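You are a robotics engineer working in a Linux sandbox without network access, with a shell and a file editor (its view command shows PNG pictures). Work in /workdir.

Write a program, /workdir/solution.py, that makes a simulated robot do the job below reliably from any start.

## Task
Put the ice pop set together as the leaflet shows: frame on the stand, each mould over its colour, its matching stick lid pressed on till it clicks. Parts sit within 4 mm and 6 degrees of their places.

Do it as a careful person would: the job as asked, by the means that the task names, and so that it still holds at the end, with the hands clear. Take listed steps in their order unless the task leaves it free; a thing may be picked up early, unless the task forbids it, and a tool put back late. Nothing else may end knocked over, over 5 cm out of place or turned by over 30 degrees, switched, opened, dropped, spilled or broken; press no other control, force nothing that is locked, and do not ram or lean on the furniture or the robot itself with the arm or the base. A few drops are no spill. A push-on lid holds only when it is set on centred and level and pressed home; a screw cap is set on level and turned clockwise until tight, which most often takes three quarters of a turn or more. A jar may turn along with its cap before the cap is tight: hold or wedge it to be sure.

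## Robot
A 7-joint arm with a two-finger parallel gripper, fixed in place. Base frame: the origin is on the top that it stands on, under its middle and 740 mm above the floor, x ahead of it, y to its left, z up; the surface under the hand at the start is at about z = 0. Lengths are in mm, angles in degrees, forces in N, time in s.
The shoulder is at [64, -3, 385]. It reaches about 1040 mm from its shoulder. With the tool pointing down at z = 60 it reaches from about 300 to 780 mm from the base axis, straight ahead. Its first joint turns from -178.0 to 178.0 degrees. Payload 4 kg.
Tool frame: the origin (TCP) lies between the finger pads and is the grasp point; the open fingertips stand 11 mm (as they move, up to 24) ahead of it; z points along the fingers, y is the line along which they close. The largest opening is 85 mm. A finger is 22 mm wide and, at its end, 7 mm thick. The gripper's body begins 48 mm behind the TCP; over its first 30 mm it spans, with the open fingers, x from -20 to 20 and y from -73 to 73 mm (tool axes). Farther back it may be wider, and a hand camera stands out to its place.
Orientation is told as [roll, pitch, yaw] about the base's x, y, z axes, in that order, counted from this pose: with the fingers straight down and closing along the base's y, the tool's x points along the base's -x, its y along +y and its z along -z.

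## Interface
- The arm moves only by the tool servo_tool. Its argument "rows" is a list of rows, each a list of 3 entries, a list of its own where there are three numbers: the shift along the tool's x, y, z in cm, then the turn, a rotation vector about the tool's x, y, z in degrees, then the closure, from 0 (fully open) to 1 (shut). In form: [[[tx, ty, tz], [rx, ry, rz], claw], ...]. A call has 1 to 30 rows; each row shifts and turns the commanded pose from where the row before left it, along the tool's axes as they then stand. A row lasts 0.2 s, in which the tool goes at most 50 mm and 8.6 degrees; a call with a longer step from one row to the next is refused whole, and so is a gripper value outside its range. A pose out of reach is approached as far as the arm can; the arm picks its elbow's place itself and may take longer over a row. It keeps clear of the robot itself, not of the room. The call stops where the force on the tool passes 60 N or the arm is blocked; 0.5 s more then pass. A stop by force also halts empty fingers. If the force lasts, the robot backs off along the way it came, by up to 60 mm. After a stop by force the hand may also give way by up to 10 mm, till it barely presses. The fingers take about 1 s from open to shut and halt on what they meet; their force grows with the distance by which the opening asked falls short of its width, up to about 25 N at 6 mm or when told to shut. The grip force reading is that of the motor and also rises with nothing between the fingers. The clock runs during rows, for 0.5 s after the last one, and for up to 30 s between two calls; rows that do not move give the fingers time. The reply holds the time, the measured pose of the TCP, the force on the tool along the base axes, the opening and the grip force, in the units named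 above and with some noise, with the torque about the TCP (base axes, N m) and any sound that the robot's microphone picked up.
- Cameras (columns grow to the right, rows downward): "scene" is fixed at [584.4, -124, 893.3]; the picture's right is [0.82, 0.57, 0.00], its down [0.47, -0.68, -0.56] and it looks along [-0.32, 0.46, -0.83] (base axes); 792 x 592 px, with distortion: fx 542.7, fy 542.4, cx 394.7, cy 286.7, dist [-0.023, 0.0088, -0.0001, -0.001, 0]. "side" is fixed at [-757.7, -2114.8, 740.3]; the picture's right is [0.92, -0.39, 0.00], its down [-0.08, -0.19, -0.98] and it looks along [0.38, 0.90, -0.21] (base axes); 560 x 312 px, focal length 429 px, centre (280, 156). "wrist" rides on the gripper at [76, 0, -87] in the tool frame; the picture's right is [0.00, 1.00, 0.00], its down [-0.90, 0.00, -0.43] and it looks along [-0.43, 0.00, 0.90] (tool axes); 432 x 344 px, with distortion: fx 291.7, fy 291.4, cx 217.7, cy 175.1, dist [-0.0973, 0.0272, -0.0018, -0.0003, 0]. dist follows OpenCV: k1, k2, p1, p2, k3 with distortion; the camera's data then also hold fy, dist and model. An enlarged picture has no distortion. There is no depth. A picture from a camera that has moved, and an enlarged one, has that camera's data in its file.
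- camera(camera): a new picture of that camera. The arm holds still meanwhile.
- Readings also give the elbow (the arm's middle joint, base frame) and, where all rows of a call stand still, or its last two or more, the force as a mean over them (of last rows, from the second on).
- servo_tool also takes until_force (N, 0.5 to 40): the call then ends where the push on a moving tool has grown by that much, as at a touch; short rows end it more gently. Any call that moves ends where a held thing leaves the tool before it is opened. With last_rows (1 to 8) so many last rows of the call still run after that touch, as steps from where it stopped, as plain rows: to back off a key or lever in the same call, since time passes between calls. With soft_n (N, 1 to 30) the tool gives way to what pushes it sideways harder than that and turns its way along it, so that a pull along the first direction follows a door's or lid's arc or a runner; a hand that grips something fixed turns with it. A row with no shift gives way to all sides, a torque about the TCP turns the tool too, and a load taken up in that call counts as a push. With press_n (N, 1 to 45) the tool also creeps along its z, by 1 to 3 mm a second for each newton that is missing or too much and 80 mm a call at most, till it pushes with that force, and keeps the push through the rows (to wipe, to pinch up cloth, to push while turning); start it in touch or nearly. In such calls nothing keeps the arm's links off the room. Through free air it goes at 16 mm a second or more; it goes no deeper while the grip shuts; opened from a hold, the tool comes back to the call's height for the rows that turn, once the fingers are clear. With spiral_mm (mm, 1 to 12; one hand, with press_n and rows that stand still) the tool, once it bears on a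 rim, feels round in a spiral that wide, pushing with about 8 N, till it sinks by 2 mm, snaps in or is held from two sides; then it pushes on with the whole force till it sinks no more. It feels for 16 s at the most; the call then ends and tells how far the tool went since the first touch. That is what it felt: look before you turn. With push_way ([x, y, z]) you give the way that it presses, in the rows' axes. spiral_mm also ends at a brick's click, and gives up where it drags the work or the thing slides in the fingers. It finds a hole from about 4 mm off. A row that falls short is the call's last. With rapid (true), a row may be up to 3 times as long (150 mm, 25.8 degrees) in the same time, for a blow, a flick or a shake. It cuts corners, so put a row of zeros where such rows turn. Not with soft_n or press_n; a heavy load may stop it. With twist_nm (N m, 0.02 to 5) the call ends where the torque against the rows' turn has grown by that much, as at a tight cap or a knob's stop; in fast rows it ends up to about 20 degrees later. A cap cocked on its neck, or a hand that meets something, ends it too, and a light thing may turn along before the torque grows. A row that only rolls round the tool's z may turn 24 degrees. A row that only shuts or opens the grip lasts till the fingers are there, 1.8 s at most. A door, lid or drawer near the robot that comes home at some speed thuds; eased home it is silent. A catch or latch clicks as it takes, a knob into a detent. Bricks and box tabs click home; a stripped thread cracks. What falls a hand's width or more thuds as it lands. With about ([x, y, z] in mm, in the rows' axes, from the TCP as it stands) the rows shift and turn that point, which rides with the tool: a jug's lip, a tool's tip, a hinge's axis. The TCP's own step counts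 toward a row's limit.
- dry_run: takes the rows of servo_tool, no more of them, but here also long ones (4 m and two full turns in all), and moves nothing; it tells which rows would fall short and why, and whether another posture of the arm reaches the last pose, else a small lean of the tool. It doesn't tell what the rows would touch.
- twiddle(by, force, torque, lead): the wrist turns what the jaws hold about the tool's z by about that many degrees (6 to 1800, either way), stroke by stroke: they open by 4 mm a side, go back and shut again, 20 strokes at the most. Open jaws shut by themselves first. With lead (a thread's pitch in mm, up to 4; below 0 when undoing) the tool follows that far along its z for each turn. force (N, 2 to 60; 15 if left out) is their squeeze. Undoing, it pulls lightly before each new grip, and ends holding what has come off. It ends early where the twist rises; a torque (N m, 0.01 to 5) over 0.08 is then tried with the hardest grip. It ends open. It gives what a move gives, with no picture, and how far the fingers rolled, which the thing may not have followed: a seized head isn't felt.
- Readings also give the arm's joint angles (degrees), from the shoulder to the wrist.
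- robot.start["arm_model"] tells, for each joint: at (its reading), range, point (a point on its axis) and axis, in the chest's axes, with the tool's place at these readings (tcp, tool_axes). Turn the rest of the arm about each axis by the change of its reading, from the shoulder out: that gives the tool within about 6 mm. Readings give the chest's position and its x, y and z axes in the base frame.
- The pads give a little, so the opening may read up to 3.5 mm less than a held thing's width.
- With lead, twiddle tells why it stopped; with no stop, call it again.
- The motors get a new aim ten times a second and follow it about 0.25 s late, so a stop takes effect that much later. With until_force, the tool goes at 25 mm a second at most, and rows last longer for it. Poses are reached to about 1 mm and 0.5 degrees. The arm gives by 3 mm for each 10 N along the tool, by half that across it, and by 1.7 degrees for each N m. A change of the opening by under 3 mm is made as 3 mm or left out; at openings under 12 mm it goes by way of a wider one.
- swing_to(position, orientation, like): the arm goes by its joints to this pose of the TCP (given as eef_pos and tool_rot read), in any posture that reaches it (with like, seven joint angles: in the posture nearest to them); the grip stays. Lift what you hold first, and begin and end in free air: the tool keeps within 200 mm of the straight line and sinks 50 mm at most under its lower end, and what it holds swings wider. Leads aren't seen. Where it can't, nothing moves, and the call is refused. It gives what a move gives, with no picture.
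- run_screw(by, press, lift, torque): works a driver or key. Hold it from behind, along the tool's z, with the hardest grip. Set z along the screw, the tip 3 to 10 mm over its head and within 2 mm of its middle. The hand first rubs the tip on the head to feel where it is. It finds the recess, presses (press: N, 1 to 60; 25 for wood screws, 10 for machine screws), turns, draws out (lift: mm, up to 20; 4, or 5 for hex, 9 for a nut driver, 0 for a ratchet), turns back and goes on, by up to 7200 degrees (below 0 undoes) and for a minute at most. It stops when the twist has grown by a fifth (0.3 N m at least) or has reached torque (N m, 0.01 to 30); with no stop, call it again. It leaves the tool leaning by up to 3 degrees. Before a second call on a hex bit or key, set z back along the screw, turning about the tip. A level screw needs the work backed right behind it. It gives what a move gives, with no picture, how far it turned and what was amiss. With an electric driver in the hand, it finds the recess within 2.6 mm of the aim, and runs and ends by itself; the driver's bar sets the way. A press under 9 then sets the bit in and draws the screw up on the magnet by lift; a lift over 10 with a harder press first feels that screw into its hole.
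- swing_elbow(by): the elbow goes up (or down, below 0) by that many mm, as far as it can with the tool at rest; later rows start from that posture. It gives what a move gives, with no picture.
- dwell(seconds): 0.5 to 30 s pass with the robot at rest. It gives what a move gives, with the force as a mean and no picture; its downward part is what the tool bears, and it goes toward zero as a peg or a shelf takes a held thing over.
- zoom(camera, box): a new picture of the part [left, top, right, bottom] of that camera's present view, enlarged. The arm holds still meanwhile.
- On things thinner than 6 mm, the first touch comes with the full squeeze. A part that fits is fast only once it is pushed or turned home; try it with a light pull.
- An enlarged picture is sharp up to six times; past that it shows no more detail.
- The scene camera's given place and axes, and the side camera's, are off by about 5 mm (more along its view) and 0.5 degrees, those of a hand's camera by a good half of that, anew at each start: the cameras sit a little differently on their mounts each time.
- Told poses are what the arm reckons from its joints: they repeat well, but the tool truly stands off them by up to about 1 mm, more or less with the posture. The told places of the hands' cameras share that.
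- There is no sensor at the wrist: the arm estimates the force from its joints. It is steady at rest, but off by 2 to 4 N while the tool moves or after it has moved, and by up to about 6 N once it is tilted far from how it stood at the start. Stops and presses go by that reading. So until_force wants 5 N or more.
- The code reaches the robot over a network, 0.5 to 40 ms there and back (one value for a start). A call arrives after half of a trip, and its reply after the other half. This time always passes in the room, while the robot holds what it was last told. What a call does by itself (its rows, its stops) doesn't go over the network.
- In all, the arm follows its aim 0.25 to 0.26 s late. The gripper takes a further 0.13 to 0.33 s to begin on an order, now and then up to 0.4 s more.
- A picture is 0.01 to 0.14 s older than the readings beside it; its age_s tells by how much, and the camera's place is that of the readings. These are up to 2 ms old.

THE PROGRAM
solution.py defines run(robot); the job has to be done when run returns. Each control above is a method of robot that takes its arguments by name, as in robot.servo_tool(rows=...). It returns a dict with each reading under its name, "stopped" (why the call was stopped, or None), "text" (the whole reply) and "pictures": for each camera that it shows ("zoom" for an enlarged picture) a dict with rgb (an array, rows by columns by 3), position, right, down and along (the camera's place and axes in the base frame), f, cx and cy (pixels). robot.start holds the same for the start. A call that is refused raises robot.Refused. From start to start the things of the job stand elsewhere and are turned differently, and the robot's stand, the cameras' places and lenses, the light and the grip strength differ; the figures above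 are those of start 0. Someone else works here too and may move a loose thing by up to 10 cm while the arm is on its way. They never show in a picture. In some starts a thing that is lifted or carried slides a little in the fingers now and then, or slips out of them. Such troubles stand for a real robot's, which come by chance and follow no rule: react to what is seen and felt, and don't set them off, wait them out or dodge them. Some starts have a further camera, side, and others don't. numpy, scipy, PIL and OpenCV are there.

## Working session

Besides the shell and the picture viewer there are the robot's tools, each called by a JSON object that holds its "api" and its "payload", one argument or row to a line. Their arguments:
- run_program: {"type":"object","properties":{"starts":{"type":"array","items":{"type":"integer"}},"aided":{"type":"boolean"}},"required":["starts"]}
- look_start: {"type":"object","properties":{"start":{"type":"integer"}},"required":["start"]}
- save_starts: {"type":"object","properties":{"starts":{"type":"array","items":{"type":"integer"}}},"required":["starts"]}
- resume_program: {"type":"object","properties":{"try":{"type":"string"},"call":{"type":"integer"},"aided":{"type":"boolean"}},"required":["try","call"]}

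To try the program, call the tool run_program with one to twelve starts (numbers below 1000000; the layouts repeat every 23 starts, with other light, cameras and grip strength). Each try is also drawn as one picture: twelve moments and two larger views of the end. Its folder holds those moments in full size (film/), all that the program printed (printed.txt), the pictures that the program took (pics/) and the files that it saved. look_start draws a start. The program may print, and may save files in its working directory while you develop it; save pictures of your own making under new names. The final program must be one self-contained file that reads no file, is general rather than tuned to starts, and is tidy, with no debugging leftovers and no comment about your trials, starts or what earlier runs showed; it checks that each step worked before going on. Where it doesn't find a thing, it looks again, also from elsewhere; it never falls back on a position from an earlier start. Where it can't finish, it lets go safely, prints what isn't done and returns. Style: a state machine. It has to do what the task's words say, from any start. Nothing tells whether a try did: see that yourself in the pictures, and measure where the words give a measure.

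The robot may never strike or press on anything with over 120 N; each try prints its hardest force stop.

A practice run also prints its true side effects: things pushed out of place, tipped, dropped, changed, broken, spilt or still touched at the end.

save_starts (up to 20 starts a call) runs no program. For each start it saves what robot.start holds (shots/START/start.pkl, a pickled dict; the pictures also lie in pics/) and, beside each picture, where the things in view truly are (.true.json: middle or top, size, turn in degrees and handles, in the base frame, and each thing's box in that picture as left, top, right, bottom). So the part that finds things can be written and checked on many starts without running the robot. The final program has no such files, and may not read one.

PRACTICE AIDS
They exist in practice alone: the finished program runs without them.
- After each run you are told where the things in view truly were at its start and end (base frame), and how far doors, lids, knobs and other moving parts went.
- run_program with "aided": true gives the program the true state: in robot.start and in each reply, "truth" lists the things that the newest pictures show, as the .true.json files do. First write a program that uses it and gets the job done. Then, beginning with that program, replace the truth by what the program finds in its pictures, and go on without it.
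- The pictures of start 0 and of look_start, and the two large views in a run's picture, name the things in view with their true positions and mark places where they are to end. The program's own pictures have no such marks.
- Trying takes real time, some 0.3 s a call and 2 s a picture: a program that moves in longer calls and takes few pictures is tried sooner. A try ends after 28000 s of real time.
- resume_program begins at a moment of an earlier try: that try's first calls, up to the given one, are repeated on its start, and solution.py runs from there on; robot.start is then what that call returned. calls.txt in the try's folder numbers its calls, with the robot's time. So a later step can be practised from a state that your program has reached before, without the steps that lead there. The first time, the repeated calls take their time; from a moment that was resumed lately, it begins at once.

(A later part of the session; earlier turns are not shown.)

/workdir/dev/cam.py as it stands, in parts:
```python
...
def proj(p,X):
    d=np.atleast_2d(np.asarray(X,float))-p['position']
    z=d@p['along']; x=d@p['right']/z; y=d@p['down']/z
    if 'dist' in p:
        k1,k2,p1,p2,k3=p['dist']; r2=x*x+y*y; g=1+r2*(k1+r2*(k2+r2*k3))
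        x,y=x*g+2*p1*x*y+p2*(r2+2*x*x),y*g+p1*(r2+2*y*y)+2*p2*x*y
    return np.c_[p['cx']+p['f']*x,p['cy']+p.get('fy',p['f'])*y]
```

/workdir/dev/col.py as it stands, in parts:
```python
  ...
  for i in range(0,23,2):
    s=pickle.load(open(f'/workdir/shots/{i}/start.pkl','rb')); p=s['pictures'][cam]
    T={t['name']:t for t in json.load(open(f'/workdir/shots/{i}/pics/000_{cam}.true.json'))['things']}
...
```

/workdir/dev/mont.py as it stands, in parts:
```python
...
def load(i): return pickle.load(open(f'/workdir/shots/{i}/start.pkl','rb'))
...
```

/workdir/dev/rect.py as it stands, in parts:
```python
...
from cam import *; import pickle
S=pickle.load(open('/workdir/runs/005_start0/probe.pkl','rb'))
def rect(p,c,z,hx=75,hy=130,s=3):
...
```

View /workdir/dev/g.png

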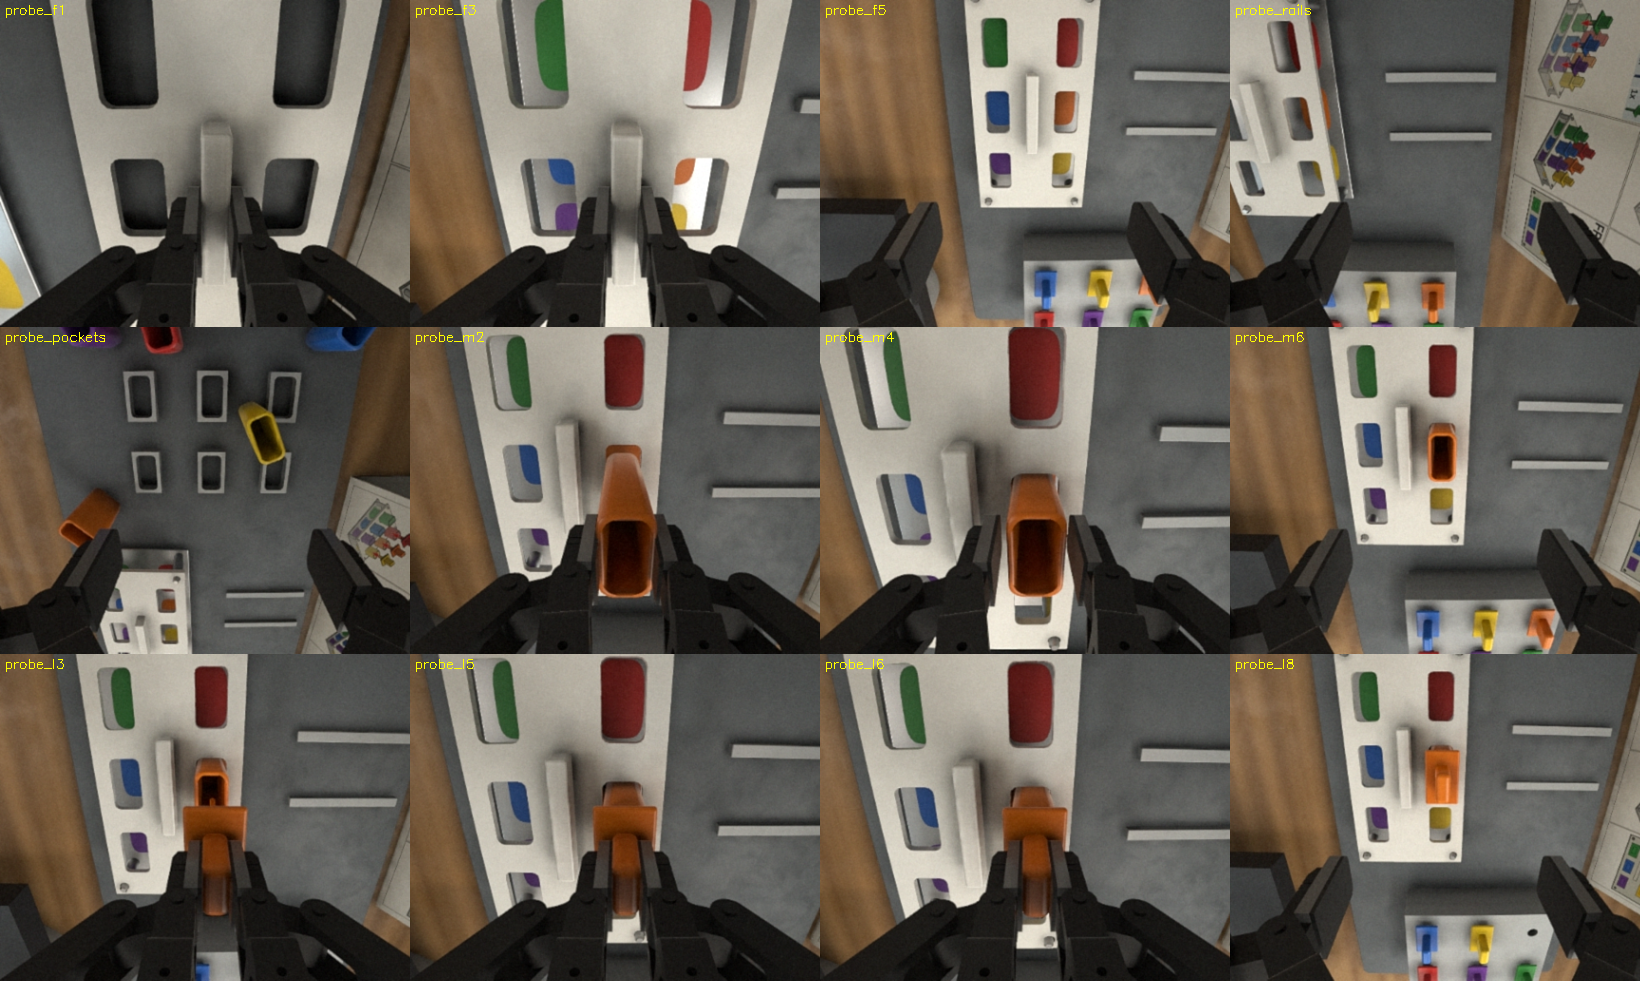

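```bash
mkdir -p /workdir/src; cd /workdir/src; cat > 00_head.py <<'E'
"""Put the ice pop set together: frame on the stand, moulds over their colours, lids clicked on.

Parts are found by fitting their shapes to the cameras' pictures. The hand camera is calibrated on
the stand's colour patches. A planner picks grips that the arm can reach without touching anything;
a part that cannot go to its place in one grip is first set down nearby and taken anew.
Lengths are in mm, angles in degrees, forces in N. Poses are 4 x 4 matrices in the base frame.
"""
import itertools
import math

import cv2
import numpy as np
from scipy.spatial.transform import Rotation

# ------------------------------------------------------------------------------------ geometry

UP = np.array([0.0, 0.0, 1.0])
TOOL_DOWN = np.diag([-1.0, 1.0, -1.0])


def pose(rotation=None, position=(0, 0, 0)):
    T = np.eye(4)
    if rotation is not None:
        T[:3, :3] = rotation
    T[:3, 3] = position
    return T


def shift(x=0.0, y=0.0, z=0.0):
    return pose(None, (x, y, z))


def rotation_of(vector):
    return cv2.Rodrigues(np.radians(np.asarray(vector, float)))[0]


def vector_of(rotation):
    return Rotation.from_matrix(rotation).as_rotvec(degrees=True)


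def turn(x=0.0, y=0.0, z=0.0):
    return pose(rotation_of((x, y, z)))


def nudge(step):
    """The small motion given by three shifts and a rotation vector."""
    return pose(rotation_of(step[3:]), step[:3])


def inverse(T):
    return pose(T[:3, :3].T, -T[:3, :3].T @ T[:3, 3])


def apply(T, points):
    return np.asarray(points, float) @ T[:3, :3].T + T[:3, 3]


def unit(v):
    return v / (np.linalg.norm(v, axis=-1, keepdims=True) + 1e-12)


def wrap(angle):
    return (angle + 180.0) % 360.0 - 180.0


def angle_between(a, b):
    return math.degrees(math.acos(max(-1.0, min(1.0, float(unit(a) @ unit(b))))))


def heading(v):
    return math.degrees(math.atan2(v[1], v[0]))


def towards(azimuth):
    return np.array([math.cos(math.radians(azimuth)), math.sin(math.radians(azimuth)), 0.0])


def gap(A, B):
    """Distance and angle between two poses."""
    cosine = (np.trace(A[:3, :3].T @ B[:3, :3]) - 1) / 2
    return np.linalg.norm(A[:3, 3] - B[:3, 3]), math.degrees(math.acos(max(-1.0, min(1.0, cosine))))


def levelled(T):
    """The pose with its z axis made upright."""
    return pose(rotation_of((0, 0, heading(T[:3, 0]))), T[:3, 3])


def nearest_twin(T, other):
    """All parts look the same after half a turn: the one of the two poses that is nearer to other."""
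    return T if T[:3, 0] @ other[:3, 0] >= 0 else T @ turn(z=180)


class Box:
    """A block between two corners, given in the axes of a pose."""

    def __init__(self, low, high, T=None):
        low, high = np.asarray(low, float), np.asarray(high, float)
        self.half = (high - low) / 2
        self.T = (np.eye(4) if T is None else T) @ pose(None, (low + high) / 2)

    def moved(self, T):
        return Box(-self.half, self.half, T @ self.T)

    def local(self, points):
        return (points - self.T[:3, 3]) @ self.T[:3, :3]

    def distance(self, points):
        beyond = np.abs(self.local(points)) - self.half
        return np.linalg.norm(np.maximum(beyond, 0), axis=-1) + np.minimum(beyond.max(axis=-1), 0)

    def hides(self, eye, points, margin=1.0):
        """Which of the points have this block between them and the eye."""
        start = self.local(eye)
        way = self.local(points) - start
        way[np.abs(way) < 1e-9] = 1e-9
        a, b = (-self.half - margin - start) / way, (self.half + margin - start) / way
        enter, leave = np.minimum(a, b).max(axis=1), np.maximum(a, b).min(axis=1)
        return (enter < leave) & (leave > 0) & (enter < 1 - 2 * margin / np.linalg.norm(way, axis=1))

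    def skin(self, spacing):
        """Points that cover the block's surface."""
        axes = [np.linspace(-h, h, max(2, math.ceil(2 * h / spacing) + 1)) for h in self.half]
        grid = np.stack(np.meshgrid(*axes, indexing="ij"), axis=-1).reshape(-1, 3)
        return apply(self.T, grid[(np.abs(grid) >= self.half - 1e-6).any(axis=1)])


def hidden_by(boxes, eye, points):
    hidden = np.zeros(len(points), bool)
    for box in boxes:
        hidden |= box.hides(eye, points)
    return hidden


E
cat > ../dev/geo.py <<'E'
import sys,pickle; sys.path.insert(0,'/workdir/dev')
exec(open('/workdir/src/00_head.py').read())
from scipy.optimize import least_squares
from scipy.ndimage import map_coordinates
S=pickle.load(open('/workdir/runs/005_start0/probe.pkl','rb'))
S2=pickle.load(open('/workdir/runs/006_start0/probe.pkl','rb'))
def camT(p):
    u,_,v=np.linalg.svd(np.c_[p['right'],p['down'],p['along']]); return pose(u@v,p['position'])
def proj(p,C,X,fs=1):
    d=apply(inverse(C),X); x=d[:,0]/d[:,2]; y=d[:,1]/d[:,2]
    if 'dist' in p:
        k1,k2,p1,p2,k3=p['dist']; r2=x*x+y*y; g=1+r2*(k1+r2*(k2+r2*k3))
        x,y=x*g+2*p1*x*y+p2*(r2+2*x*x),y*g+p1*(r2+2*y*y)+2*p2*x*y
    return np.c_[p['cx']-.5+fs*p['f']*x,p['cy']-.5+fs*p.get('fy',p['f'])*y]
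def sup(a,b,n,N=48):
    t=np.linspace(0,2*np.pi,N,endpoint=False); r=(abs(np.cos(t))**n+abs(np.sin(t))**n)**(-1/n)
    return np.c_[a*r*np.cos(t),b*r*np.sin(t),np.zeros(N)]
def rr(a,b,r,k=4,m=4):
    P=[]
    for q,(sx,sy) in enumerate(((1,1),(-1,1),(-1,-1),(1,-1))):
        t=np.radians(q*90+np.linspace(0,90,k)); P.append(np.c_[sx*(a-r)+r*np.cos(t),sy*(b-r)+r*np.sin(t),np.zeros(k)])
    out=[]
    for q in range(4):
        out.append(P[q]); out.append(np.linspace(P[q][-1],P[(q+1)%4][0],m+2)[1:-1])
    return np.vstack(out)
def edges(p,uv,n,reach,kind):
    s=np.arange(-reach-3,reach+3.01,.5); xy=uv[:,None]+s[None,:,None]*n[:,None]
    im=p['rgb'].astype(np.float32)
    prof=cv2.remap(im,xy[...,0].astype(np.float32),xy[...,1].astype(np.float32),cv2.INTER_LINEAR)
    f=prof.max(2)-prof.min(2) if kind=='chroma' else prof.mean(2)*(1 if kind=='bright' else -1)
    g=f[:,:-4]-f[:,4:]; g[:,:4]=0; g[:,-4:]=0; i=g.argmax(1); r=np.arange(len(uv))
    i=np.clip(i,1,g.shape[1]-2); a,b,c=g[r,i-1],g[r,i],g[r,i+1]
    off=s[i+2]+.25*(a-c)/(a-2*b+c-1e-9)
    ok=(b>20)&(uv[:,0]>8)&(uv[:,1]>8)&(uv[:,0]<im.shape[1]-8)&(uv[:,1]<im.shape[0]-8)
    return uv+off[:,None]*n,ok
names='mx my mz rx ry rz sx sy sz syaw px py pa pb pn fx fy fz fyaw wx wy wa wb wr hx hy hr oa ob fs'.split()
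x0=dict(zip(names,[0,0,0,0,0,0,275,320,17,-90,68,36,26,16,4,455,320,26,-90,68,36,22.2,12.2,4,108,52,4.5,118,62,1]))
def loops(q,kind):
    L=[]
    if kind=='stand':
        T=shift(q['sx'],q['sy'],q['sz'])@turn(z=q['syaw'])
        for i in(-1,0,1):
            for j in(-1,1): L.append((apply(T,sup(q['pa'],q['pb'],q['pn'])+[i*q['px'],j*q['py'],0]),'chroma',0))
    else:
        T=shift(q['fx'],q['fy'],q['fz'])@turn(z=q['fyaw'])
        for i in(-1,0,1):
            for j in(-1,1): L.append((apply(T,rr(q['wa'],q['wb'],q['wr'])+[i*q['wx'],j*q['wy'],0]),'dark',1))
        for i in(-1,1):
            for j in(-1,1): L.append((apply(T,sup(q['hr'],q['hr'],2,16)+[i*q['hx'],j*q['hy'],0]),'dark',1))
        L.append((apply(T,rr(q['oa'],q['ob'],0.5,2,14)),'bright',-1))
    return L
V=[(S[k],'stand') for k in('stand0','stand90','stand180','post')]+[(S[k],'frame') for k in('frame0','frame90','frame180','leaf')]+[(S2['f0'],'frame')]
S0=pickle.load(open('/workdir/runs/003_start0/probe.pkl','rb'))
V+=[(S0['stand'],'stand'),(S0['frame'],'frame'),(S0['leaf'],'frame')]
st=pickle.load(open('/workdir/shots/0/start.pkl','rb'))['pictures']['wrist']; V+=[(st,'stand'),(st,'frame')]
def C(p,q): return camT(p)@nudge([q[k] for k in names[:6]])
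if __name__=='__main__':
  q=dict(x0)
  for reach in(9,5,3,2,2):
    M=[]
    for p,k in V:
        m=[]
        for X,kind,side in loops(q,k):
            uv=proj(p,C(p,q),X,q['fs']); t=np.roll(uv,-1,0)-np.roll(uv,1,0); n=unit(np.c_[t[:,1],-t[:,0]])
            if ((uv-uv.mean(0))*n).sum()<0: n=-n
            e,ok=edges(p,uv,n,reach,kind)
            if side:
                t3=np.roll(X,-1,0)-np.roll(X,1,0); o=np.cross(t3,UP)
                ok&=(unit(o)*unit(p['position']-X)).sum(1)*side>0.0
            m.append((e,n,ok))
        M.append(m)
    free=names if reach<5 else names[:10]+['fx','fy','fz','fyaw']
    free=[k for k in free if k not in sys.argv[1:]]
    def res(x):
        z={**q,**dict(zip(free,x))}; r=[]
        for (p,k),m in zip(V,M):
            c=C(p,z)
            for (X,_,_),(e,n,ok) in zip(loops(z,k),m): r.append(((proj(p,c,X,z['fs'])-e)*n).sum(1)[ok])
        r.append([z[k]*.3 for k in names[:3]])
        return np.concatenate(r)
    o=least_squares(res,[q[k] for k in free],loss='cauchy',f_scale=.6,x_scale='jac'); q.update(zip(free,o.x))
    print(reach,np.median(abs(o.fun)).round(3),len(o.fun))
  print({k:round(float(v),3) for k,v in q.items()})
E
cd ../dev; python3 geo.py fs; python3 geo.py | tail -2
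```

```text
9 0.324 2790
5 0.258 2822
3 0.199 2821
2 0.204 2823
2 0.206 2824
{'mx': -3.599, 'my': 4.336, 'mz': -2.493, 'rx': 0.135, 'ry': -0.124, 'rz': 0.112, 'sx': 273.646, 'sy': 319.877, 'sz': 23.064, 'syaw': -90.074, 'px': 67.978, 'py': 36.009, 'pa': 25.805, 'pb': 15.996, 'pn': 3.838, 'fx': 453.855, 'fy': 320.082, 'fz': 29.445, 'fyaw': -90.084, 'wx': 67.805, 'wy': 35.8, 'wa': 22.182, 'wb': 12.237, 'wr': 5.327, 'hx': 107.64, 'hy': 51.817, 'hr': 4.218, 'oa': 117.823, 'ob': 61.903, 'fs': 1.0}
2 0.204 2824
{'mx': -3.601, 'my': 4.329, 'mz': -2.455, 'rx': 0.134, 'ry': -0.124, 'rz': 0.113, 'sx': 273.645, 'sy': 319.876, 'sz': 23.056, 'syaw': -90.076, 'px': 67.979, 'py': 36.01, 'pa': 25.804, 'pb': 15.997, 'pn': 3.836, 'fx': 453.854, 'fy': 320.083, 'fz': 29.446, 'fyaw': -90.085, 'wx': 67.805, 'wy': 35.799, 'wa': 22.183, 'wb': 12.238, 'wr': 5.332, 'hx': 107.64, 'hy': 51.818, 'hr': 4.219, 'oa': 117.822, 'ob': 61.902, 'fs': 1.0}
```

```bash
cd /workdir/src; cat > 10_shapes.py <<'E'
# -------------------------------------------------------------------------- shapes of the parts
# Each has its x along its wide side and its z up as it is put together.

SLOTS = [(x, y) for y in (36.0, -36.0) for x in (-68.0, 0.0, 68.0)]
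PINS = [(x, y) for x in (-108.0, 108.0) for y in (-52.0, 52.0)]
FRAME_SEAT = 44.0       # the seated frame's top face over the stand's plate
PIN_TOP = 50.0
MOULD_HEIGHT = 85.0
STICK_LENGTH = 61.0     # from the underside of a lid's flange
STEP_ORDER = ("yellow", "orange", "red", "purple", "blue", "green")     # as in the leaflet


def rounded(half_x, half_y, radius, z=0.0, steps=5):
    """The corners of a rounded rectangle, anticlockwise."""
    ring = []
    for quarter, (sx, sy) in enumerate(((1, 1), (-1, 1), (-1, -1), (1, -1))):
        for a in np.radians(90 * quarter + np.linspace(0, 90, steps)):
            ring.append((sx * (half_x - radius) + radius * math.cos(a),
                         sy * (half_y - radius) + radius * math.sin(a), z))
    return np.array(ring)


def rounded_block(half_x, half_y, low, high, radius):
    rings = []
    for a in np.radians((0, 45, 90)):
        inset, rise = radius * (1 - math.cos(a)), radius * (1 - math.sin(a))
        for z in (low + rise, high - rise):
            rings.append(rounded(half_x - inset, half_y - inset, radius - inset, z, 3))
    return np.unique(np.vstack(rings).round(3), axis=0)


def along_ring(ring, spacing):
    """Evenly spaced points on a closed polygon, and the polygon's direction at each."""
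    closed = np.vstack([ring, ring[:1]])
    run = np.r_[0, np.cumsum(np.linalg.norm(np.diff(closed, axis=0), axis=1))]
    at = np.linspace(0, run[-1], max(8, int(run[-1] / spacing)), endpoint=False) + 0.01
    side = np.searchsorted(run, at) - 1
    way = unit(closed[side + 1] - closed[side])
    return closed[side] + way * (at - run[side])[:, None], way


def rims(rings, spacing, hole):
    """Edges of a flat face that looks along z: points, and the way off the face at each."""
    points, ways = (np.vstack(v) for v in zip(*(along_ring(ring, spacing) for ring in rings)))
    return points, np.cross(ways, UP) * (-1 if hole else 1)


def sharp_rims(edges, eye):
    """Those edges of a face whose wall is turned away from the eye, so that they show sharply."""
    points, off = edges
    sight = unit(eye - points)
    keep = ((sight * off).sum(axis=1) < 0.03) & (sight[:, 2] > 0.25)
    return points[keep], np.cross(UP, off[keep]), off[keep]


class Stand:
    """Its origin is the middle of the plate's top. What is fitted are the six colour patches."""
    centre = np.zeros(3)
    posts = [Box((x - 7, y - 7, 0), (x + 7, y + 7, 38)) for x, y in PINS]
    pins = [Box((x - 3.5, y - 3.5, 38), (x + 3.5, y + 3.5, PIN_TOP)) for x, y in PINS]
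    plate = Box((-120, -65, -8), (120, 65, 0))

    def __init__(self, slots):
        self.slots = slots
        around = np.linspace(0, 2 * math.pi, 40, endpoint=False)
        c, s = np.cos(around), np.sin(around)
        patch = np.c_[26 * c, 16 * s, 0 * c] / ((c ** 4 + s ** 4) ** 0.25)[:, None]
        self.patches = {colour: rims([patch + (*at, 0)], 5, False) for colour, at in slots.items()}

    def outlines(self, eye, spacing, colour):
        return [(points, np.cross(UP, off), off, patch) for patch, (points, off) in self.patches.items()]


class Frame:
    """Its origin is the middle of the plate's top face."""
    name = "frame"
    centre = np.zeros(3)
    plate = Box((-118, -62, -6), (118, 62, 0))
    handle = Box((-38, -6, 0), (38, 6, 18))
    boxes = [plate, handle]
    skin = np.vstack([box.skin(9) for box in boxes])
    edges = [np.vstack(v) for v in zip(
        rims([rounded(22.25, 12.25, 5.2) + (x, y, 0) for x, y in SLOTS], 3.5, True),
        rims([rounded(4.25, 4.25, 4.24) + (x, y, 0) for x, y in PINS], 3.0, True),
        rims([rounded(118, 62, 0.5)], 6.0, False))]

    def outlines(self, eye, spacing, colour):
        points, way, off = sharp_rims(self.edges, eye)
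        shown = ~self.handle.hides(eye, points)
        return [(points[shown], way[shown], off[shown], None)]


class Solid:
    """A coloured part made of convex pieces, each given by its corner points."""
    pieces = []
    centre = np.zeros(3)

    def outlines(self, eye, spacing, colour):
        ahead = unit(self.centre - eye)
        across = unit(np.cross(ahead, np.eye(3)[np.abs(ahead).argmin()]))
        axes = np.c_[across, np.cross(ahead, across), ahead]

        def flat(points):
            seen = (points - eye) @ axes
            return (seen[:, :2] / seen[:, 2:] * np.linalg.norm(self.centre - eye)).astype(np.float32)

        rings = [piece[cv2.convexHull(flat(piece), returnPoints=False)[:, 0]] for piece in self.pieces]
        found = []
        for ring in rings:
            points, way = along_ring(ring, spacing)
            keep = np.linalg.norm(np.cross(way, unit(points - eye)), axis=1) > 0.2
            for other in rings:
                if other is not ring:
                    border = flat(other)
                    keep &= np.array([cv2.pointPolygonTest(border, p.tolist(), True) < -1.2 for p in flat(points)])
            found.append((points[keep], way[keep], (points - ring.mean(axis=0))[keep]))
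        return [(*(np.vstack(v) for v in zip(*found)), colour)]


class Mould(Solid):
    """Its origin is the middle of its foot."""
    name = "mould"
    centre = np.array([0, 0, MOULD_HEIGHT / 2])
    pieces = [np.vstack([rounded(19.3, 9.3, 4.0), rounded(20.5, 10.5, 5.0, 2.5), rounded(22, 12, 5.0, MOULD_HEIGHT)])]
    boxes = [Box((-22, -12, 0), (22, 12, MOULD_HEIGHT))]
    skin = boxes[0].skin(8)
    mouth = rims([rounded(19.6, 9.6, 3.5, MOULD_HEIGHT)], 2.0, True)
    lying = [turn(x=89), turn(y=89)]

    def outlines(self, eye, spacing, colour):
        return super().outlines(eye, spacing, colour) + [(*sharp_rims(self.mouth, eye), None)]


class Lid(Solid):
    """Its origin is the middle of the flange's underside, which comes to lie on the mould's rim."""
    name = "lid"
    centre = np.array([0, 0, 5.0])
    pieces = [rounded_block(13, 6, 0, 33, 2.8), rounded_block(25, 15, 0, 3, 1.4),
              rounded_block(18.5, 8.5, -8, 1, 1.4), rounded_block(6, 1.5, -STICK_LENGTH, -6, 1.2)]
    boxes = [Box(piece.min(axis=0), piece.max(axis=0)) for piece in pieces]
    skin = np.vstack([box.skin(7) for box in boxes])
    lying = [turn(x=102.5), turn(x=73.5), turn(y=107.5), turn(y=69)]


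FRAME, MOULD, LID = Frame(), Mould(), Lid()


E
cat > 20_vision.py <<'E'
# -------------------------------------------------------------------------------------- vision

# colour: lowest and highest hue, least saturation
COLOURS = {"red": (-16, 11, 0.42), "orange": (13, 35, 0.42), "yellow": (38, 66, 0.36),
           "green": (90, 160, 0.27), "blue": (203, 240, 0.38), "purple": (252, 305, 0.27)}


def white_balance(rgb):
    """Gains that make the picture's nearly grey things grey."""
    pixels = cv2.blur(rgb.astype(np.float32), (5, 5))[::3, ::3].reshape(-1, 3)
    gain = np.ones(3, np.float32)
    for limit in (0.28, 0.18, 0.1):
        tinted = pixels * gain
        top = tinted.max(axis=1)
        grey = pixels[(top - tinted.min(axis=1) < limit * top) & (top > 50) & (top < 235)]
        if len(grey) > 200:
            gain = 1 / np.median(grey / grey.mean(axis=1, keepdims=True), axis=0)
    return gain


class Camera:
    """What is learnt about one camera: its colour cast and how it sits off its told place."""

    def __init__(self):
        self.mount = np.eye(4)
        self.gains = []


class View:
    """One picture. screens are blocks that hid things from it, such as the fingers."""

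    def __init__(self, picture, camera, screens=()):
        camera.gains.append(white_balance(picture["rgb"]))
        self.camera, self.screens = camera, list(screens)
        self.rgb = picture["rgb"].astype(np.float32) * np.mean(camera.gains, axis=0).astype(np.float32)
        self.size = np.array(self.rgb.shape[1::-1])
        u, _, v = np.linalg.svd(np.c_[picture["right"], picture["down"], picture["along"]])
        self.told = pose(u @ v, picture["position"])
        self.focal = np.array([picture["f"], picture.get("fy", picture["f"])])
        self.middle = np.array([picture["cx"], picture["cy"]]) - 0.5
        self.dist = np.asarray(picture.get("dist", np.zeros(5)), float)
        self.masks = self.colour_masks()

    def colour_masks(self):
        hue, saturation, value = cv2.split(cv2.cvtColor(cv2.GaussianBlur(self.rgb, (0, 0), 0.8), cv2.COLOR_RGB2HSV))
        hue = np.where(hue > 330, hue - 360, hue)
        vivid = saturation * value > 13
        masks = {colour: vivid & (hue >= low) & (hue <= high) & (saturation > least)
                 for colour, (low, high, least) in COLOURS.items()}
        masks["orange"] &= saturation > np.minimum(0.72, 0.64 + 0.035 * (hue - 27))     # wood is paler
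        return {colour: mask.astype(np.float32) for colour, mask in masks.items()}

    @property
    def T(self):
        return self.told @ self.camera.mount

    @property
    def eye(self):
        return self.T[:3, 3]

    def project(self, points):
        seen = apply(inverse(self.T), points)
        x, y = np.moveaxis(np.clip(seen[..., :2] / np.maximum(seen[..., 2:], 1e-3), -3, 3), -1, 0)
        k1, k2, p1, p2, k3 = self.dist
        r2 = x * x + y * y
        bend = 1 + r2 * (k1 + r2 * (k2 + r2 * k3))
        return np.stack([x * bend + 2 * p1 * x * y + p2 * (r2 + 2 * x * x),
                         y * bend + p1 * (r2 + 2 * y * y) + 2 * p2 * x * y], axis=-1) * self.focal + self.middle

    def ray(self, pixel):
        flat = ((np.asarray(pixel, float) - self.middle) / self.focal).reshape(1, 1, 2)
        return unit(self.T[:3, :3] @ np.r_[cv2.undistortPoints(flat, np.eye(3), self.dist).ravel(), 1])

    def on_level(self, pixel, z):
        """Where a pixel's ray meets the height z, or None."""
        ray = self.ray(pixel)
        return self.eye + ray * (z - self.eye[2]) / ray[2] if ray[2] < -0.15 and self.eye[2] > z else None

    def inside(self, pixels, border=0):
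        return ((pixels >= border) & (pixels <= self.size - 1 - border)).all(axis=-1)

    def shows(self, points, screens=(), border=4):
        """Which points lie in the picture with nothing known in front of them."""
        return self.inside(self.project(points), border) & ~hidden_by([*self.screens, *screens], self.eye, points)

    def scale(self, point):
        """Pixels per mm at a point."""
        return self.focal[0] / max(30.0, (point - self.eye) @ self.T[:3, 2])

    @staticmethod
    def sample(image, pixels):
        grid = np.asarray(pixels, np.float32)
        flat = grid if grid.ndim == 3 else grid[None]
        values = cv2.remap(image, flat[..., 0], flat[..., 1], cv2.INTER_LINEAR, borderMode=cv2.BORDER_REPLICATE)
        return values if grid.ndim == 3 else values[0]

    def paint(self, pieces, grow=0):
        """The mask of convex pieces, each given by its corner points."""
        mask = np.zeros(self.rgb.shape[:2], np.uint8)
        for corners in pieces:
            if (apply(inverse(self.T), corners)[:, 2] > 20).all():
                hull = cv2.convexHull(np.round(self.project(corners) * 8).astype(np.int32))
                cv2.fillConvexPoly(mask, hull, 1, shift=3)
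        return cv2.dilate(mask, np.ones((2 * grow + 1,) * 2, np.uint8)) if grow else mask

    def blobs(self, mask, least=12):
        """Middle and area of each patch in a mask, the largest first."""
        tidy = cv2.morphologyEx(mask.astype(np.uint8), cv2.MORPH_OPEN, np.ones((3, 3), np.uint8))
        _, _, stats, middles = cv2.connectedComponentsWithStats(tidy)
        found = [(middle, area) for middle, area in zip(middles[1:], stats[1:, cv2.CC_STAT_AREA]) if area >= least]
        return sorted(found, key=lambda blob: -blob[1])

    def find_edges(self, pixels, normals, reach, colour):
        """Along each normal, where the colour ends or, with no colour, where it gets darker."""
        offsets = np.arange(-math.ceil(reach) - 5, math.ceil(reach) + 5.1, 0.5)
        grid = pixels[:, None] + offsets[None, :, None] * normals[:, None]
        rgb = self.sample(self.rgb, grid)
        signal = self.sample(self.masks[colour], grid) if colour else np.log(rgb.mean(axis=2) + 12)
        total = np.cumsum(signal, axis=1)
        places = np.arange(9, len(offsets) - 9)
        drop = (total[:, places - 1] - total[:, places - 5] - total[:, places + 4] + total[:, places]) / 4
        best = (np.minimum(drop, 1) * (1 - 0.25 * np.abs(offsets[places]) / (reach + 1))).argmax(axis=1)
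        rows, at = np.arange(len(pixels)), places[best]
        found = drop[rows, best] > (0.5 if colour else 0.17)
        contrast = rgb[rows, at - 5] - rgb[rows, at + 5]
        if colour:
            contrast -= 0.7 * contrast.mean(axis=1, keepdims=True)
        profile = (rgb * contrast[:, None]).sum(axis=2)
        near = at[:, None] + np.arange(-4, 5)
        slope = profile[rows[:, None], near - 2] - profile[rows[:, None], near + 2]
        peak = slope[:, 1:-1].argmax(axis=1) + 1
        a, b, c = (slope[rows, peak + k] for k in (-1, 0, 1))
        fine = np.clip(0.5 * (a - c) / np.minimum(a - 2 * b + c, -1e-6), -1, 1)
        return pixels + (offsets[at + peak - 4] + 0.5 * fine)[:, None] * normals, found


class Match:
    """A shape's outline as one view should show it, and the edges found near that.

    kin are blocks of the same colour, in front of which the outline cannot be made out.
    """

    def __init__(self, view, shape, T, colour, reach, screens=(), kin=()):
        self.view, self.scale = view, view.scale(apply(T, shape.centre))
        self.total = self.tested = 0
        found = [(np.zeros((0, 3)), np.zeros((0, 2)), np.zeros((0, 2)))]
        for points, way, off, tint in shape.outlines(apply(inverse(T), view.eye), max(2.0, 3 / self.scale), colour):
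            self.total += len(points)
            shown = view.shows(apply(T, points), screens)
            if not shown.any():
                continue
            points, way, off = points[shown], way[shown], unit(off[shown])
            world = apply(T, points)
            pixels = view.project(world)
            normals = unit(view.project(apply(T, points + 0.2 * way)) - pixels) @ [[0, -1], [1, 0]]
            outward = view.project(apply(T, points + 0.2 * off)) - pixels
            normals *= np.where((normals * outward).sum(axis=1) < 0, -1, 1)[:, None]
            edges, good = view.find_edges(pixels, normals, min(25.0, max(1.5, reach * self.scale)), tint)
            blended = np.zeros(len(points), bool)
            if kin and tint:
                blended = hidden_by(kin, view.eye, 3 * world - 2 * view.eye)
                blended &= view.sample(view.masks[tint], pixels + 3.5 * normals) > 0.5
            self.tested += (~blended).sum()
            found.append((points[good & ~blended], normals[good & ~blended], edges[good & ~blended]))
        self.points, self.normals, self.edges = (np.vstack(v) for v in zip(*found))

    def misses(self, T):
        return ((self.view.project(apply(T, self.points)) - self.edges) * self.normals).sum(axis=1)

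    def agreement(self, T):
        """The number of outline points that an edge bears out."""
        return np.exp(-0.5 * self.misses(T) ** 2 / (0.7 ** 2 + (0.35 * self.scale) ** 2)).sum()


def solve(misses, step, spread, slack):
    """Robust least squares for step, held towards zero with the given spread."""
    for _ in range(4):
        miss = misses(step)
        slopes = np.array([(misses(step + 0.01 * e) - miss) / 0.01 for e in np.eye(len(step))]).T
        weight = 0.4 / (1 + (miss / slack) ** 2) ** 2
        step = step - np.linalg.solve((slopes.T * weight) @ slopes + np.diag(1 / spread ** 2),
                                      (slopes.T * weight) @ miss + step / spread ** 2)
    return step


class Fit:
    """The pose near a guess at which a shape agrees best with the views.

    spread tells how far the guess may be off: three shifts and three turns, along axes.
    support is the share of the visible outline that was found, and seen the share that was visible.
    """

    def __init__(self, shape, guess, views, colour, spread, reach=6.0, axes=None, screens=(), kin=()):
        pivot = pose(axes, apply(guess, shape.centre))
        rest = inverse(pivot) @ guess
        step, matches = np.zeros(6), []
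        for span in (reach, reach * 0.6, reach * 0.3, 1.0):
            matches = [Match(view, shape, pivot @ nudge(step) @ rest, colour, span, screens, kin) for view in views]
            slack = np.concatenate([np.full(len(m.points), max(1.2, span * m.scale)) for m in matches])
            if len(slack) >= 8:
                step = solve(lambda s: np.concatenate([m.misses(pivot @ nudge(s) @ rest) for m in matches]),
                             step, np.asarray(spread, float), slack)
        self.T = pivot @ nudge(step) @ rest
        self.points = sum(m.agreement(self.T) for m in matches)
        self.support = self.points / max(12, sum(m.tested for m in matches))
        self.seen = max(m.tested / max(1, m.total) for m in matches)


def calibrate(camera, stand, T, views):
    """Find the hand camera's true place together with the stand's pose."""
    pivot = pose(None, T[:3, 3])
    rest = inverse(pivot) @ T
    spread = np.array([20, 20, 3, 0.1, 0.1, 5, 3, 3, 3, 0.3, 0.3, 0.3])
    step = np.zeros(12)

    def placed(s):
        camera.mount = nudge(s[6:])
        return pivot @ nudge(s[:6]) @ rest

    for span in (10, 7, 4, 2, 1):
        matches = [Match(view, stand, placed(step), None, span) for view in views]
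        slack = np.concatenate([np.full(len(m.points), max(1.5, span * m.scale)) for m in matches])
        step = solve(lambda s: np.concatenate([m.misses(placed(s)) for m in matches]), step, spread, slack)
    T = placed(step)
    return T, sum(m.agreement(T) for m in matches) / max(1, sum(m.tested for m in matches))


def find_stand(view, height):
    """The stand's pose and which colour lies in which slot, from six patches on a grid."""
    spots = []
    for colour, mask in view.masks.items():
        for middle, area in view.blobs(mask)[:8]:
            point = view.on_level(middle, height)
            if point is not None and np.linalg.norm(point) < 1100:
                size = area / view.scale(point) ** 2 / abs(view.ray(middle)[2]) * (view.ray(middle) @ view.T[:3, 2])
                if 700 < size < 2400:
                    spots.append((colour, point))
    best = (9.0, None, None)
    for (_, a), (_, b) in itertools.combinations(spots, 2):
        if abs(np.linalg.norm(a - b) - 136) < 12:
            for row in (36, -36):
                T = pose(rotation_of((0, 0, heading(b - a))), (a + b) / 2) @ shift(y=row)
                errors, slots = [], {}
                for slot in SLOTS:
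                    error, colour = min((np.linalg.norm(p - apply(T, (*slot, 0))), c) for c, p in spots)
                    errors.append(error)
                    slots[colour] = slot
                if len(slots) == len(SLOTS) and max(errors) < best[0]:
                    best = (max(errors), T, slots)
    return best[1:]


def frame_guesses(view, height, around, span=420, cell=3.0):
    """Likely poses of the frame lying level: the picture, seen from above, is matched with its pattern."""
    steps = np.arange(-span, span, cell)
    plan = np.stack([*np.meshgrid(around[0] + steps, around[1] + steps), np.full((len(steps),) * 2, height)], axis=-1)
    pixels = view.project(plan)
    pale = view.sample(view.rgb, pixels).min(axis=2)
    pale = np.where(view.inside(pixels), pale, np.median(view.rgb)).astype(np.float32)
    reach = np.arange(-48, 49) * cell
    spots = np.stack([*np.meshgrid(reach, reach), np.zeros((len(reach),) * 2)], axis=-1)
    guesses = []
    for yaw in range(0, 180, 4):
        x, y = np.abs(np.moveaxis(apply(turn(z=-yaw), spots)[..., :2], -1, 0))
        window = (np.abs(y - 36) < 12) & ((x < 22) | (np.abs(x - 68) < 22))
        white = (x < 118) & (y < 62) & ~window
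        border = (x < 127) & (y < 71) & ~white & ~window
        pattern = white / white.sum() - 0.5 * window / window.sum() - 0.5 * border / border.sum()
        _, score, _, (column, row) = cv2.minMaxLoc(cv2.filter2D(pale, -1, pattern.astype(np.float32)))
        guesses.append((score, pose(rotation_of((0, 0, yaw)), plan[row, column])))
    return [T for _, T in sorted(guesses, key=lambda guess: -guess[0])[:2]]


E
cat > ../dev/lib.py <<'E'
import glob,pickle,json,sys,time
for f in sorted(glob.glob('/workdir/src/*.py')): exec(compile(open(f).read(),f,'exec'))
def load_start(i): return pickle.load(open(f'/workdir/shots/{i}/start.pkl','rb'))
def truth_of(i):
    T={}
    for c in('scene','wrist','side'):
        for t in json.load(open(f'/workdir/shots/{i}/pics/000_{c}.true.json'))['things']: T[t['name']]=t
    return T
def overlay(view,items,sc=3,pad=25,size=None):
    im=cv2.resize(np.clip(view.rgb[...,::-1],0,255).astype(np.uint8),None,fx=sc,fy=sc,interpolation=cv2.INTER_CUBIC); allp=[]
    for shape,T in items:
        for P,_,_,tint in shape.outlines(apply(inverse(T),view.eye),1.5,'x'):
            if not len(P): continue
            u=(view.project(apply(T,P))+.5)*sc-.5; allp.append(u)
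            for q in u: cv2.circle(im,(int(round(q[0]*8)),int(round(q[1]*8))),6,(255,255,0) if tint else (255,0,255),-1,cv2.LINE_AA,3)
    if pad is not None and allp:
        u=np.vstack(allp); lo=np.maximum(u.min(0)-pad,0).astype(int); hi=(u.max(0)+pad).astype(int); im=im[lo[1]:hi[1],lo[0]:hi[0]]
    return im
def tile(ims,cols,fn,cell=None):
    ims=[i for i in ims if i.size]
    if cell: ims=[cv2.resize(i,None,fx=min(cell/i.shape[0],cell/i.shape[1]),fy=min(cell/i.shape[0],cell/i.shape[1]),interpolation=cv2.INTER_AREA) for i in ims]
    h=max(i.shape[0] for i in ims); w=max(i.shape[1] for i in ims); t=[]
    for i in ims:
        c=np.zeros((h,w,3),np.uint8); c[:i.shape[0],:i.shape[1]]=i; t.append(c)
    while len(t)%cols: t.append(np.zeros_like(t[0]))
    cv2.imwrite(fn,np.vstack([np.hstack(t[k:k+cols]) for k in range(0,len(t),cols)]))
def show(T): return f'{np.round(T[:3,3],1)} yaw {heading(T[:3,0]):.1f} axis {np.round(T[:3,2],3)}'
E
cat > ../dev/t1.py <<'E'
exec(open('/workdir/dev/lib.py').read())
for i in range(23):
    s=load_start(i); tr=truth_of(i); out=f'{i} '
    for c in('scene','wrist'):
        v=View(s['pictures'][c],Camera()); T,sl=find_stand(v,22)
        if T is None: out+=f'{c}: none | '; continue
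        out+=f"{c}: {np.round(T[:2,3]-tr['steel stand']['centre'][:2],1)} {heading(T[:3,0]):.1f} | "
        t=time.time(); g=frame_guesses(v,28,T[:3,3])
        f=max((Fit(FRAME,x,[v],None,(10,10,1,.3,.3,5),8) for x in g),key=lambda f:f.points)
        out+=f"fr {np.round(f.T[:2,3]-tr['white frame']['centre'][:2],1)} {heading(f.T[:3,0]):.1f} s{f.support:.2f} {time.time()-t:.1f}s | "
    print(out)
S=pickle.load(open('/workdir/runs/005_start0/probe.pkl','rb')); S2=pickle.load(open('/workdir/runs/006_start0/probe.pkl','rb'))
cam=Camera(); V=[View(S[k],cam) for k in('stand0','stand90','stand180','post')]
T,sl=find_stand(V[0],22); print(sl); T,sup=calibrate(cam,Stand(sl),T,V); print(show(T),sup,cam.mount[:3,3],vector_of(cam.mount[:3,:3]))
ims=[]
sc=Camera()
for n,shape,col,d in(('mould_a',MOULD,'orange',74),('mould_b',MOULD,'orange',74),('lid_a',LID,'purple',27),('lid_b',LID,'purple',27)):
    p=S[n]; v=View(p,sc); tool=pose(Rotation.from_euler('xyz',p['rot'],degrees=True).as_matrix()@TOOL_DOWN,p['eef'])
    f=Fit(shape,tool@shift(z=d)@turn(y=180),[v],col,(5,5,5,2,2,2),8); f=Fit(shape,f.T,[v],col,(5,5,5,2,2,2),3); print(n,f.support); ims.append(overlay(v,[(shape,f.T)],2))
for p,shape,col,T0 in((S['m1'],MOULD,'orange',shift(235,512,14)@turn(z=136)),(S2['m0'],MOULD,'orange',shift(235,512,14)@turn(z=136)),(S['lid2'],LID,'purple',shift(370,0,80)@turn(z=90)),(S2['l0'],LID,'orange',shift(445,85,80)@turn(z=90))):
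    v=View(p,cam); f=Fit(shape,T0,[v],col,(5,5,5,.3,.3,3),6,screens=[Box((260,-40,14),(480,125,72))]); print(show(f.T),f.support); ims.append(overlay(v,[(shape,f.T)],6))
tile(ims,4,'/workdir/dev/g.png',cell=None if 0 else 760)
E
python3 ../dev/t1.py
```

```text
0 scene: [-0.3 -4.7] -90.4 | fr [-1.5 -5.7] 89.8 s0.93 0.2s | wrist: [-3.3  4.6] -90.1 | fr [-3.6  4.6] 90.0 s0.96 0.2s | 
1 scene: [-7.6  5.4] -90.2 | fr [-192.6   12.2] 89.8 s0.58 0.2s | wrist: none | 
2 scene: [ -2.  -15.8] -90.1 | fr [-187.3   -8.5] 89.8 s0.54 0.2s | wrist: [ 1.8 -2.5] -90.0 | fr [ 1.1 -3. ] 90.2 s0.78 0.2s | 
3 scene: [15.  -3.7] -90.9 | fr [13.8 -5.9] 89.4 s0.96 0.2s | wrist: [-0.3  2.8] -89.0 | fr [-185.2    6.6] 89.9 s0.54 0.2s | Traceback (most recent call last):
  File "/workdir/src/../dev/t1.py", line 7, in <module>
    out+=f"{c}: {np.round(T[:2,3]-tr['steel stand']['centre'][:2],1)} {heading(T[:3,0]):.1f} | "
                                  ~~^^^^^^^^^^^^^^^
KeyError: 'steel stand'
```

View /workdir/dev/g.png

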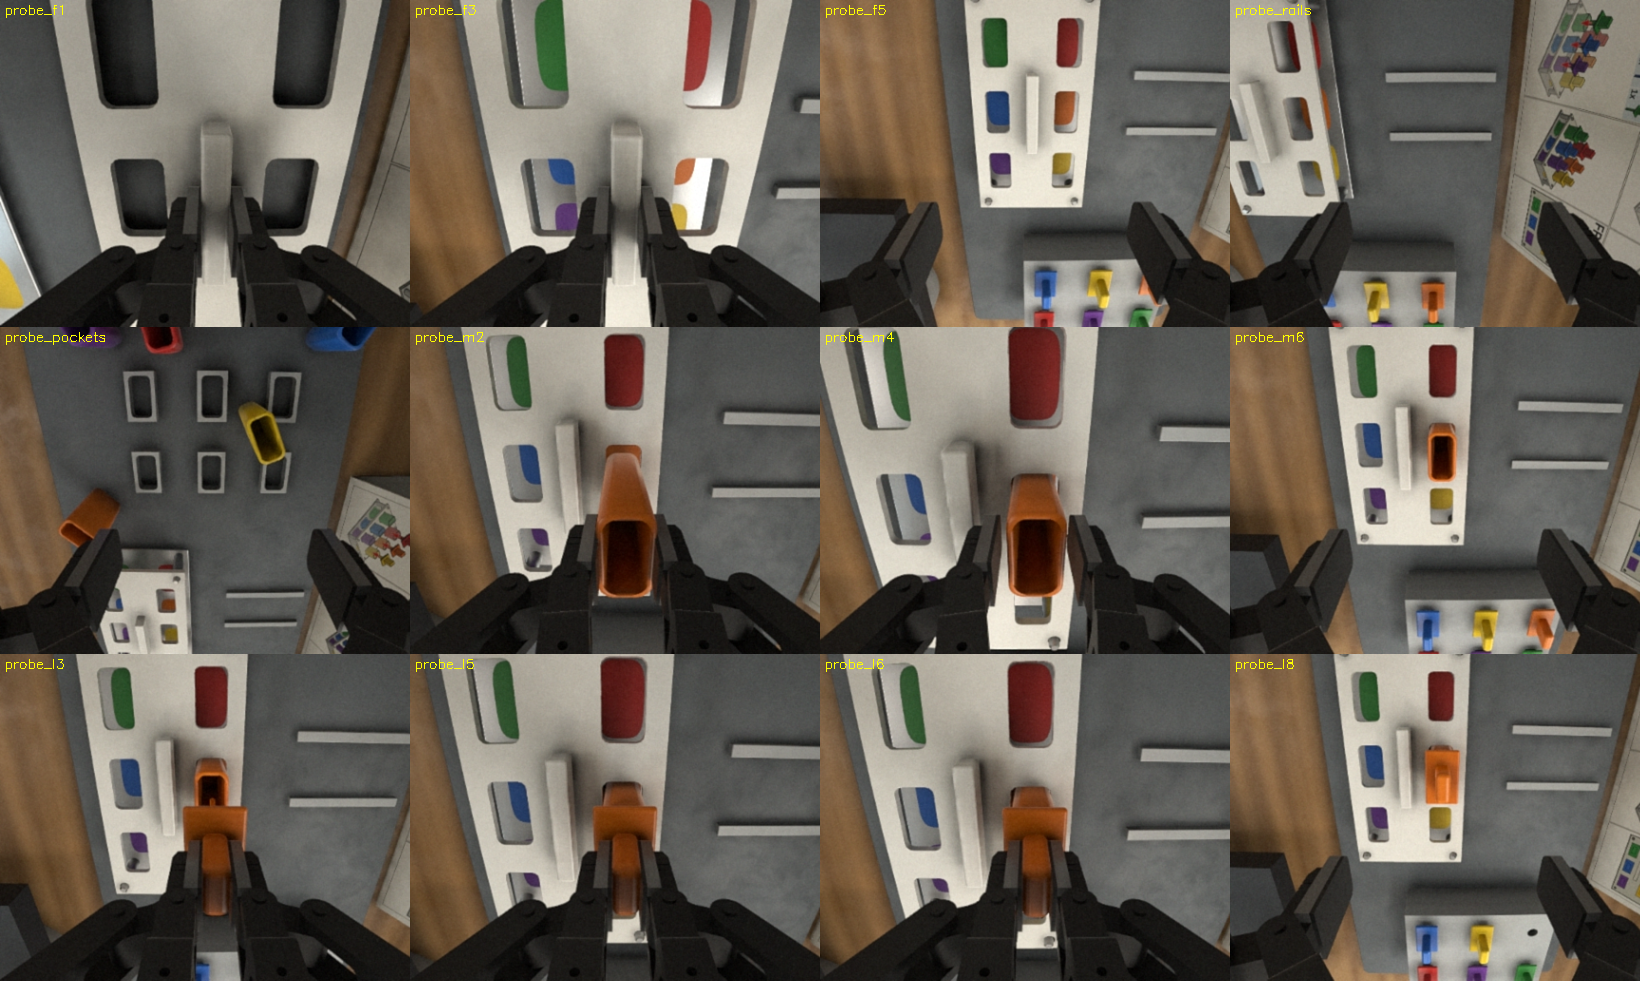

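```bash
cd /workdir/src; python3 - <<'E'
s=open('20_vision.py').read()
s=s.replace('''        _, score, _, (column, row) = cv2.minMaxLoc(cv2.filter2D(pale, -1, pattern.astype(np.float32)))
        guesses.append((score, pose(rotation_of((0, 0, yaw)), plan[row, column])))
    return [T for _, T in sorted(guesses, key=lambda guess: -guess[0])[:2]]
''','''        scores = cv2.filter2D(pale, -1, pattern.astype(np.float32))
        for _ in range(3):
            _, score, _, (column, row) = cv2.minMaxLoc(scores)
            guesses.append((score, pose(rotation_of((0, 0, yaw)), plan[row, column])))
            cv2.circle(scores, (column, row), 12, -1e3, -1)
    distinct = []
    for _, T in sorted(guesses, key=lambda guess: -guess[0]):
        if all(gap(T, other)[0] > 25 for other in distinct):
            distinct.append(T)
    return distinct[:5]
''')
open('20_vision.py','w').write(s)
s=open('../dev/lib.py').read()
s=s.replace("    return T\ndef overlay","""    f=T['white frame']; a=math.radians(f['yaw']+90)
    T.setdefault('steel stand',dict(centre=[f['centre'][0]-180*math.cos(a),f['centre'][1]-180*math.sin(a),43],yaw=f['yaw']))
    return T\ndef overlay""")
open('../dev/lib.py','w').write(s)
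E
python3 ../dev/t1.py
```

```text
0 scene: [-0.3 -4.7] -90.4 | fr [-1.5 -5.7] 89.8 s0.93 0.3s | wrist: [-3.3  4.6] -90.1 | fr [-3.6  4.7] 90.0 s0.95 0.3s | 
1 scene: [-7.6  5.4] -90.2 | fr [-6.4  6.5] 89.8 s0.97 0.3s | wrist: none | 
2 scene: [ -2.  -15.8] -90.1 | fr [-187.3   -8.5] 89.8 s0.53 0.3s | wrist: [ 1.8 -2.5] -90.0 | fr [ 1.1 -3. ] 90.2 s0.78 0.3s | 
3 scene: [15.  -3.7] -90.9 | fr [13.7 -5.9] 89.4 s0.96 0.3s | wrist: [-0.3  2.8] -89.0 | fr [0.4 0.7] 90.3 s0.56 0.2s | 
4 scene: [ 0.1 10.4] -90.5 | fr [1.5 8.6] 89.8 s0.95 0.3s | wrist: none | 
5 scene: [9.8 7. ] -90.3 | fr [10.8  6.8] 89.9 s0.92 0.3s | wrist: none | 
6 scene: [ 2.1 -7.5] -134.6 | fr [ 3.2 -5.8] 45.4 s0.64 0.3s | wrist: none | 
7 scene: [ 3.3 -4.9] -89.7 | fr [ 2.2 -4.3] 90.0 s0.96 0.3s | wrist: none | 
8 scene: [-4.5 -8.3] -89.0 | fr [-6.5 -8.8] 90.2 s0.98 0.3s | wrist: none | 
9 scene: none | wrist: none | 
10 scene: [ 6.3 -7. ] -90.9 | fr [ 7.2 -8.4] 89.9 s0.97 0.3s | wrist: [-0.8  2.3] -89.9 | fr [0.5 3.4] 89.9 s0.81 0.2s | 
11 scene: [ 0.6 -1.1] -90.0 | fr [ 2.3 -2.2] 90.0 s0.93 0.3s | wrist: [-1.8  4.2] -89.6 | fr [-3.1  4.7] 90.4 s0.64 0.3s | 
12 scene: [-4.7 -7.2] -90.7 | fr [-4.6 -8.3] 89.8 s0.96 0.3s | wrist: [-0.1  3.1] -90.1 | fr [0.1 2.1] 89.7 s0.79 0.3s | 
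13 scene: none | wrist: none | 
14 scene: [4.  6.1] -89.6 | fr [2.4 5.9] 90.1 s0.98 0.3s | wrist: [-0.1 -0.1] -89.9 | fr [ 0.7 -0. ] 90.0 s0.81 0.3s | 
15 scene: [-1.8 -1.4] -89.6 | fr [-0.9 -0.5] 90.3 s0.97 0.3s | wrist: none | 
16 scene: [-4.2  1. ] -88.3 | fr [-9.3 -0.5] 90.1 s0.90 0.3s | wrist: [3.1 2.3] -89.8 | fr [-180.6    7. ] 90.3 s0.49 0.2s | 
17 scene: [ 8.4 -3.2] -90.0 | fr [ 7.  -2.7] 90.1 s0.95 0.3s | wrist: [ 0.4 -2.9] -89.8 | fr [ 1.3 -2.6] 90.1 s0.81 0.3s | 
18 scene: [14.   7.8] -90.0 | fr [14.1  8.3] 89.8 s0.96 0.3s | wrist: [2.7 0.1] -89.9 | fr [3.2 0.4] 90.1 s0.98 0.3s | 
19 scene: [8.4 1.1] -90.6 | fr [8.8 0.4] 89.5 s0.98 0.3s | wrist: none | 
20 scene: [3.9 6.2] -91.7 | fr [5.  2.7] 89.7 s0.97 0.3s | wrist: none | 
21 scene: [-0.8 -2.3] -88.8 | fr [-2.7 -0.1] 90.7 s0.98 0.2s | wrist: none | 
22 scene: [-24.   13.7] -89.7 | fr [-21.5  13.5] 90.3 s0.90 0.3s | wrist: none | 
{'red': (-68.0, 36.0), 'orange': (0.0, 36.0), 'yellow': (68.0, 36.0), 'green': (-68.0, -36.0), 'blue': (0.0, -36.0), 'purple': (68.0, -36.0)}
[273.7 319.7  20.5] yaw -90.0 axis [ 0. -0.  1.] 0.9432209869297716 [-3.95790308  2.21539475 -0.29925496] [-0.0801808  -0.02211559  0.07581076]
mould_a 0.8310909807915687
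mould_b 0.8864756285560101
lid_a 0.8175065953484675
lid_b 0.7845224292387103
[234.4 510.2   9.3] yaw 136.2 axis [ 0.001 -0.001  1.   ] 0.9282925232295295
[234.7 510.6   9.9] yaw 135.9 axis [ 0.001 -0.001  1.   ] 0.9220620720233214
[ 3.693e+02 -3.000e-01  7.770e+01] yaw 89.9 axis [-0.     0.001  1.   ] 0.8775128587627048
[444.2  84.2  76.6] yaw 89.9 axis [-0.     0.001  1.   ] 0.9545205739493279
```

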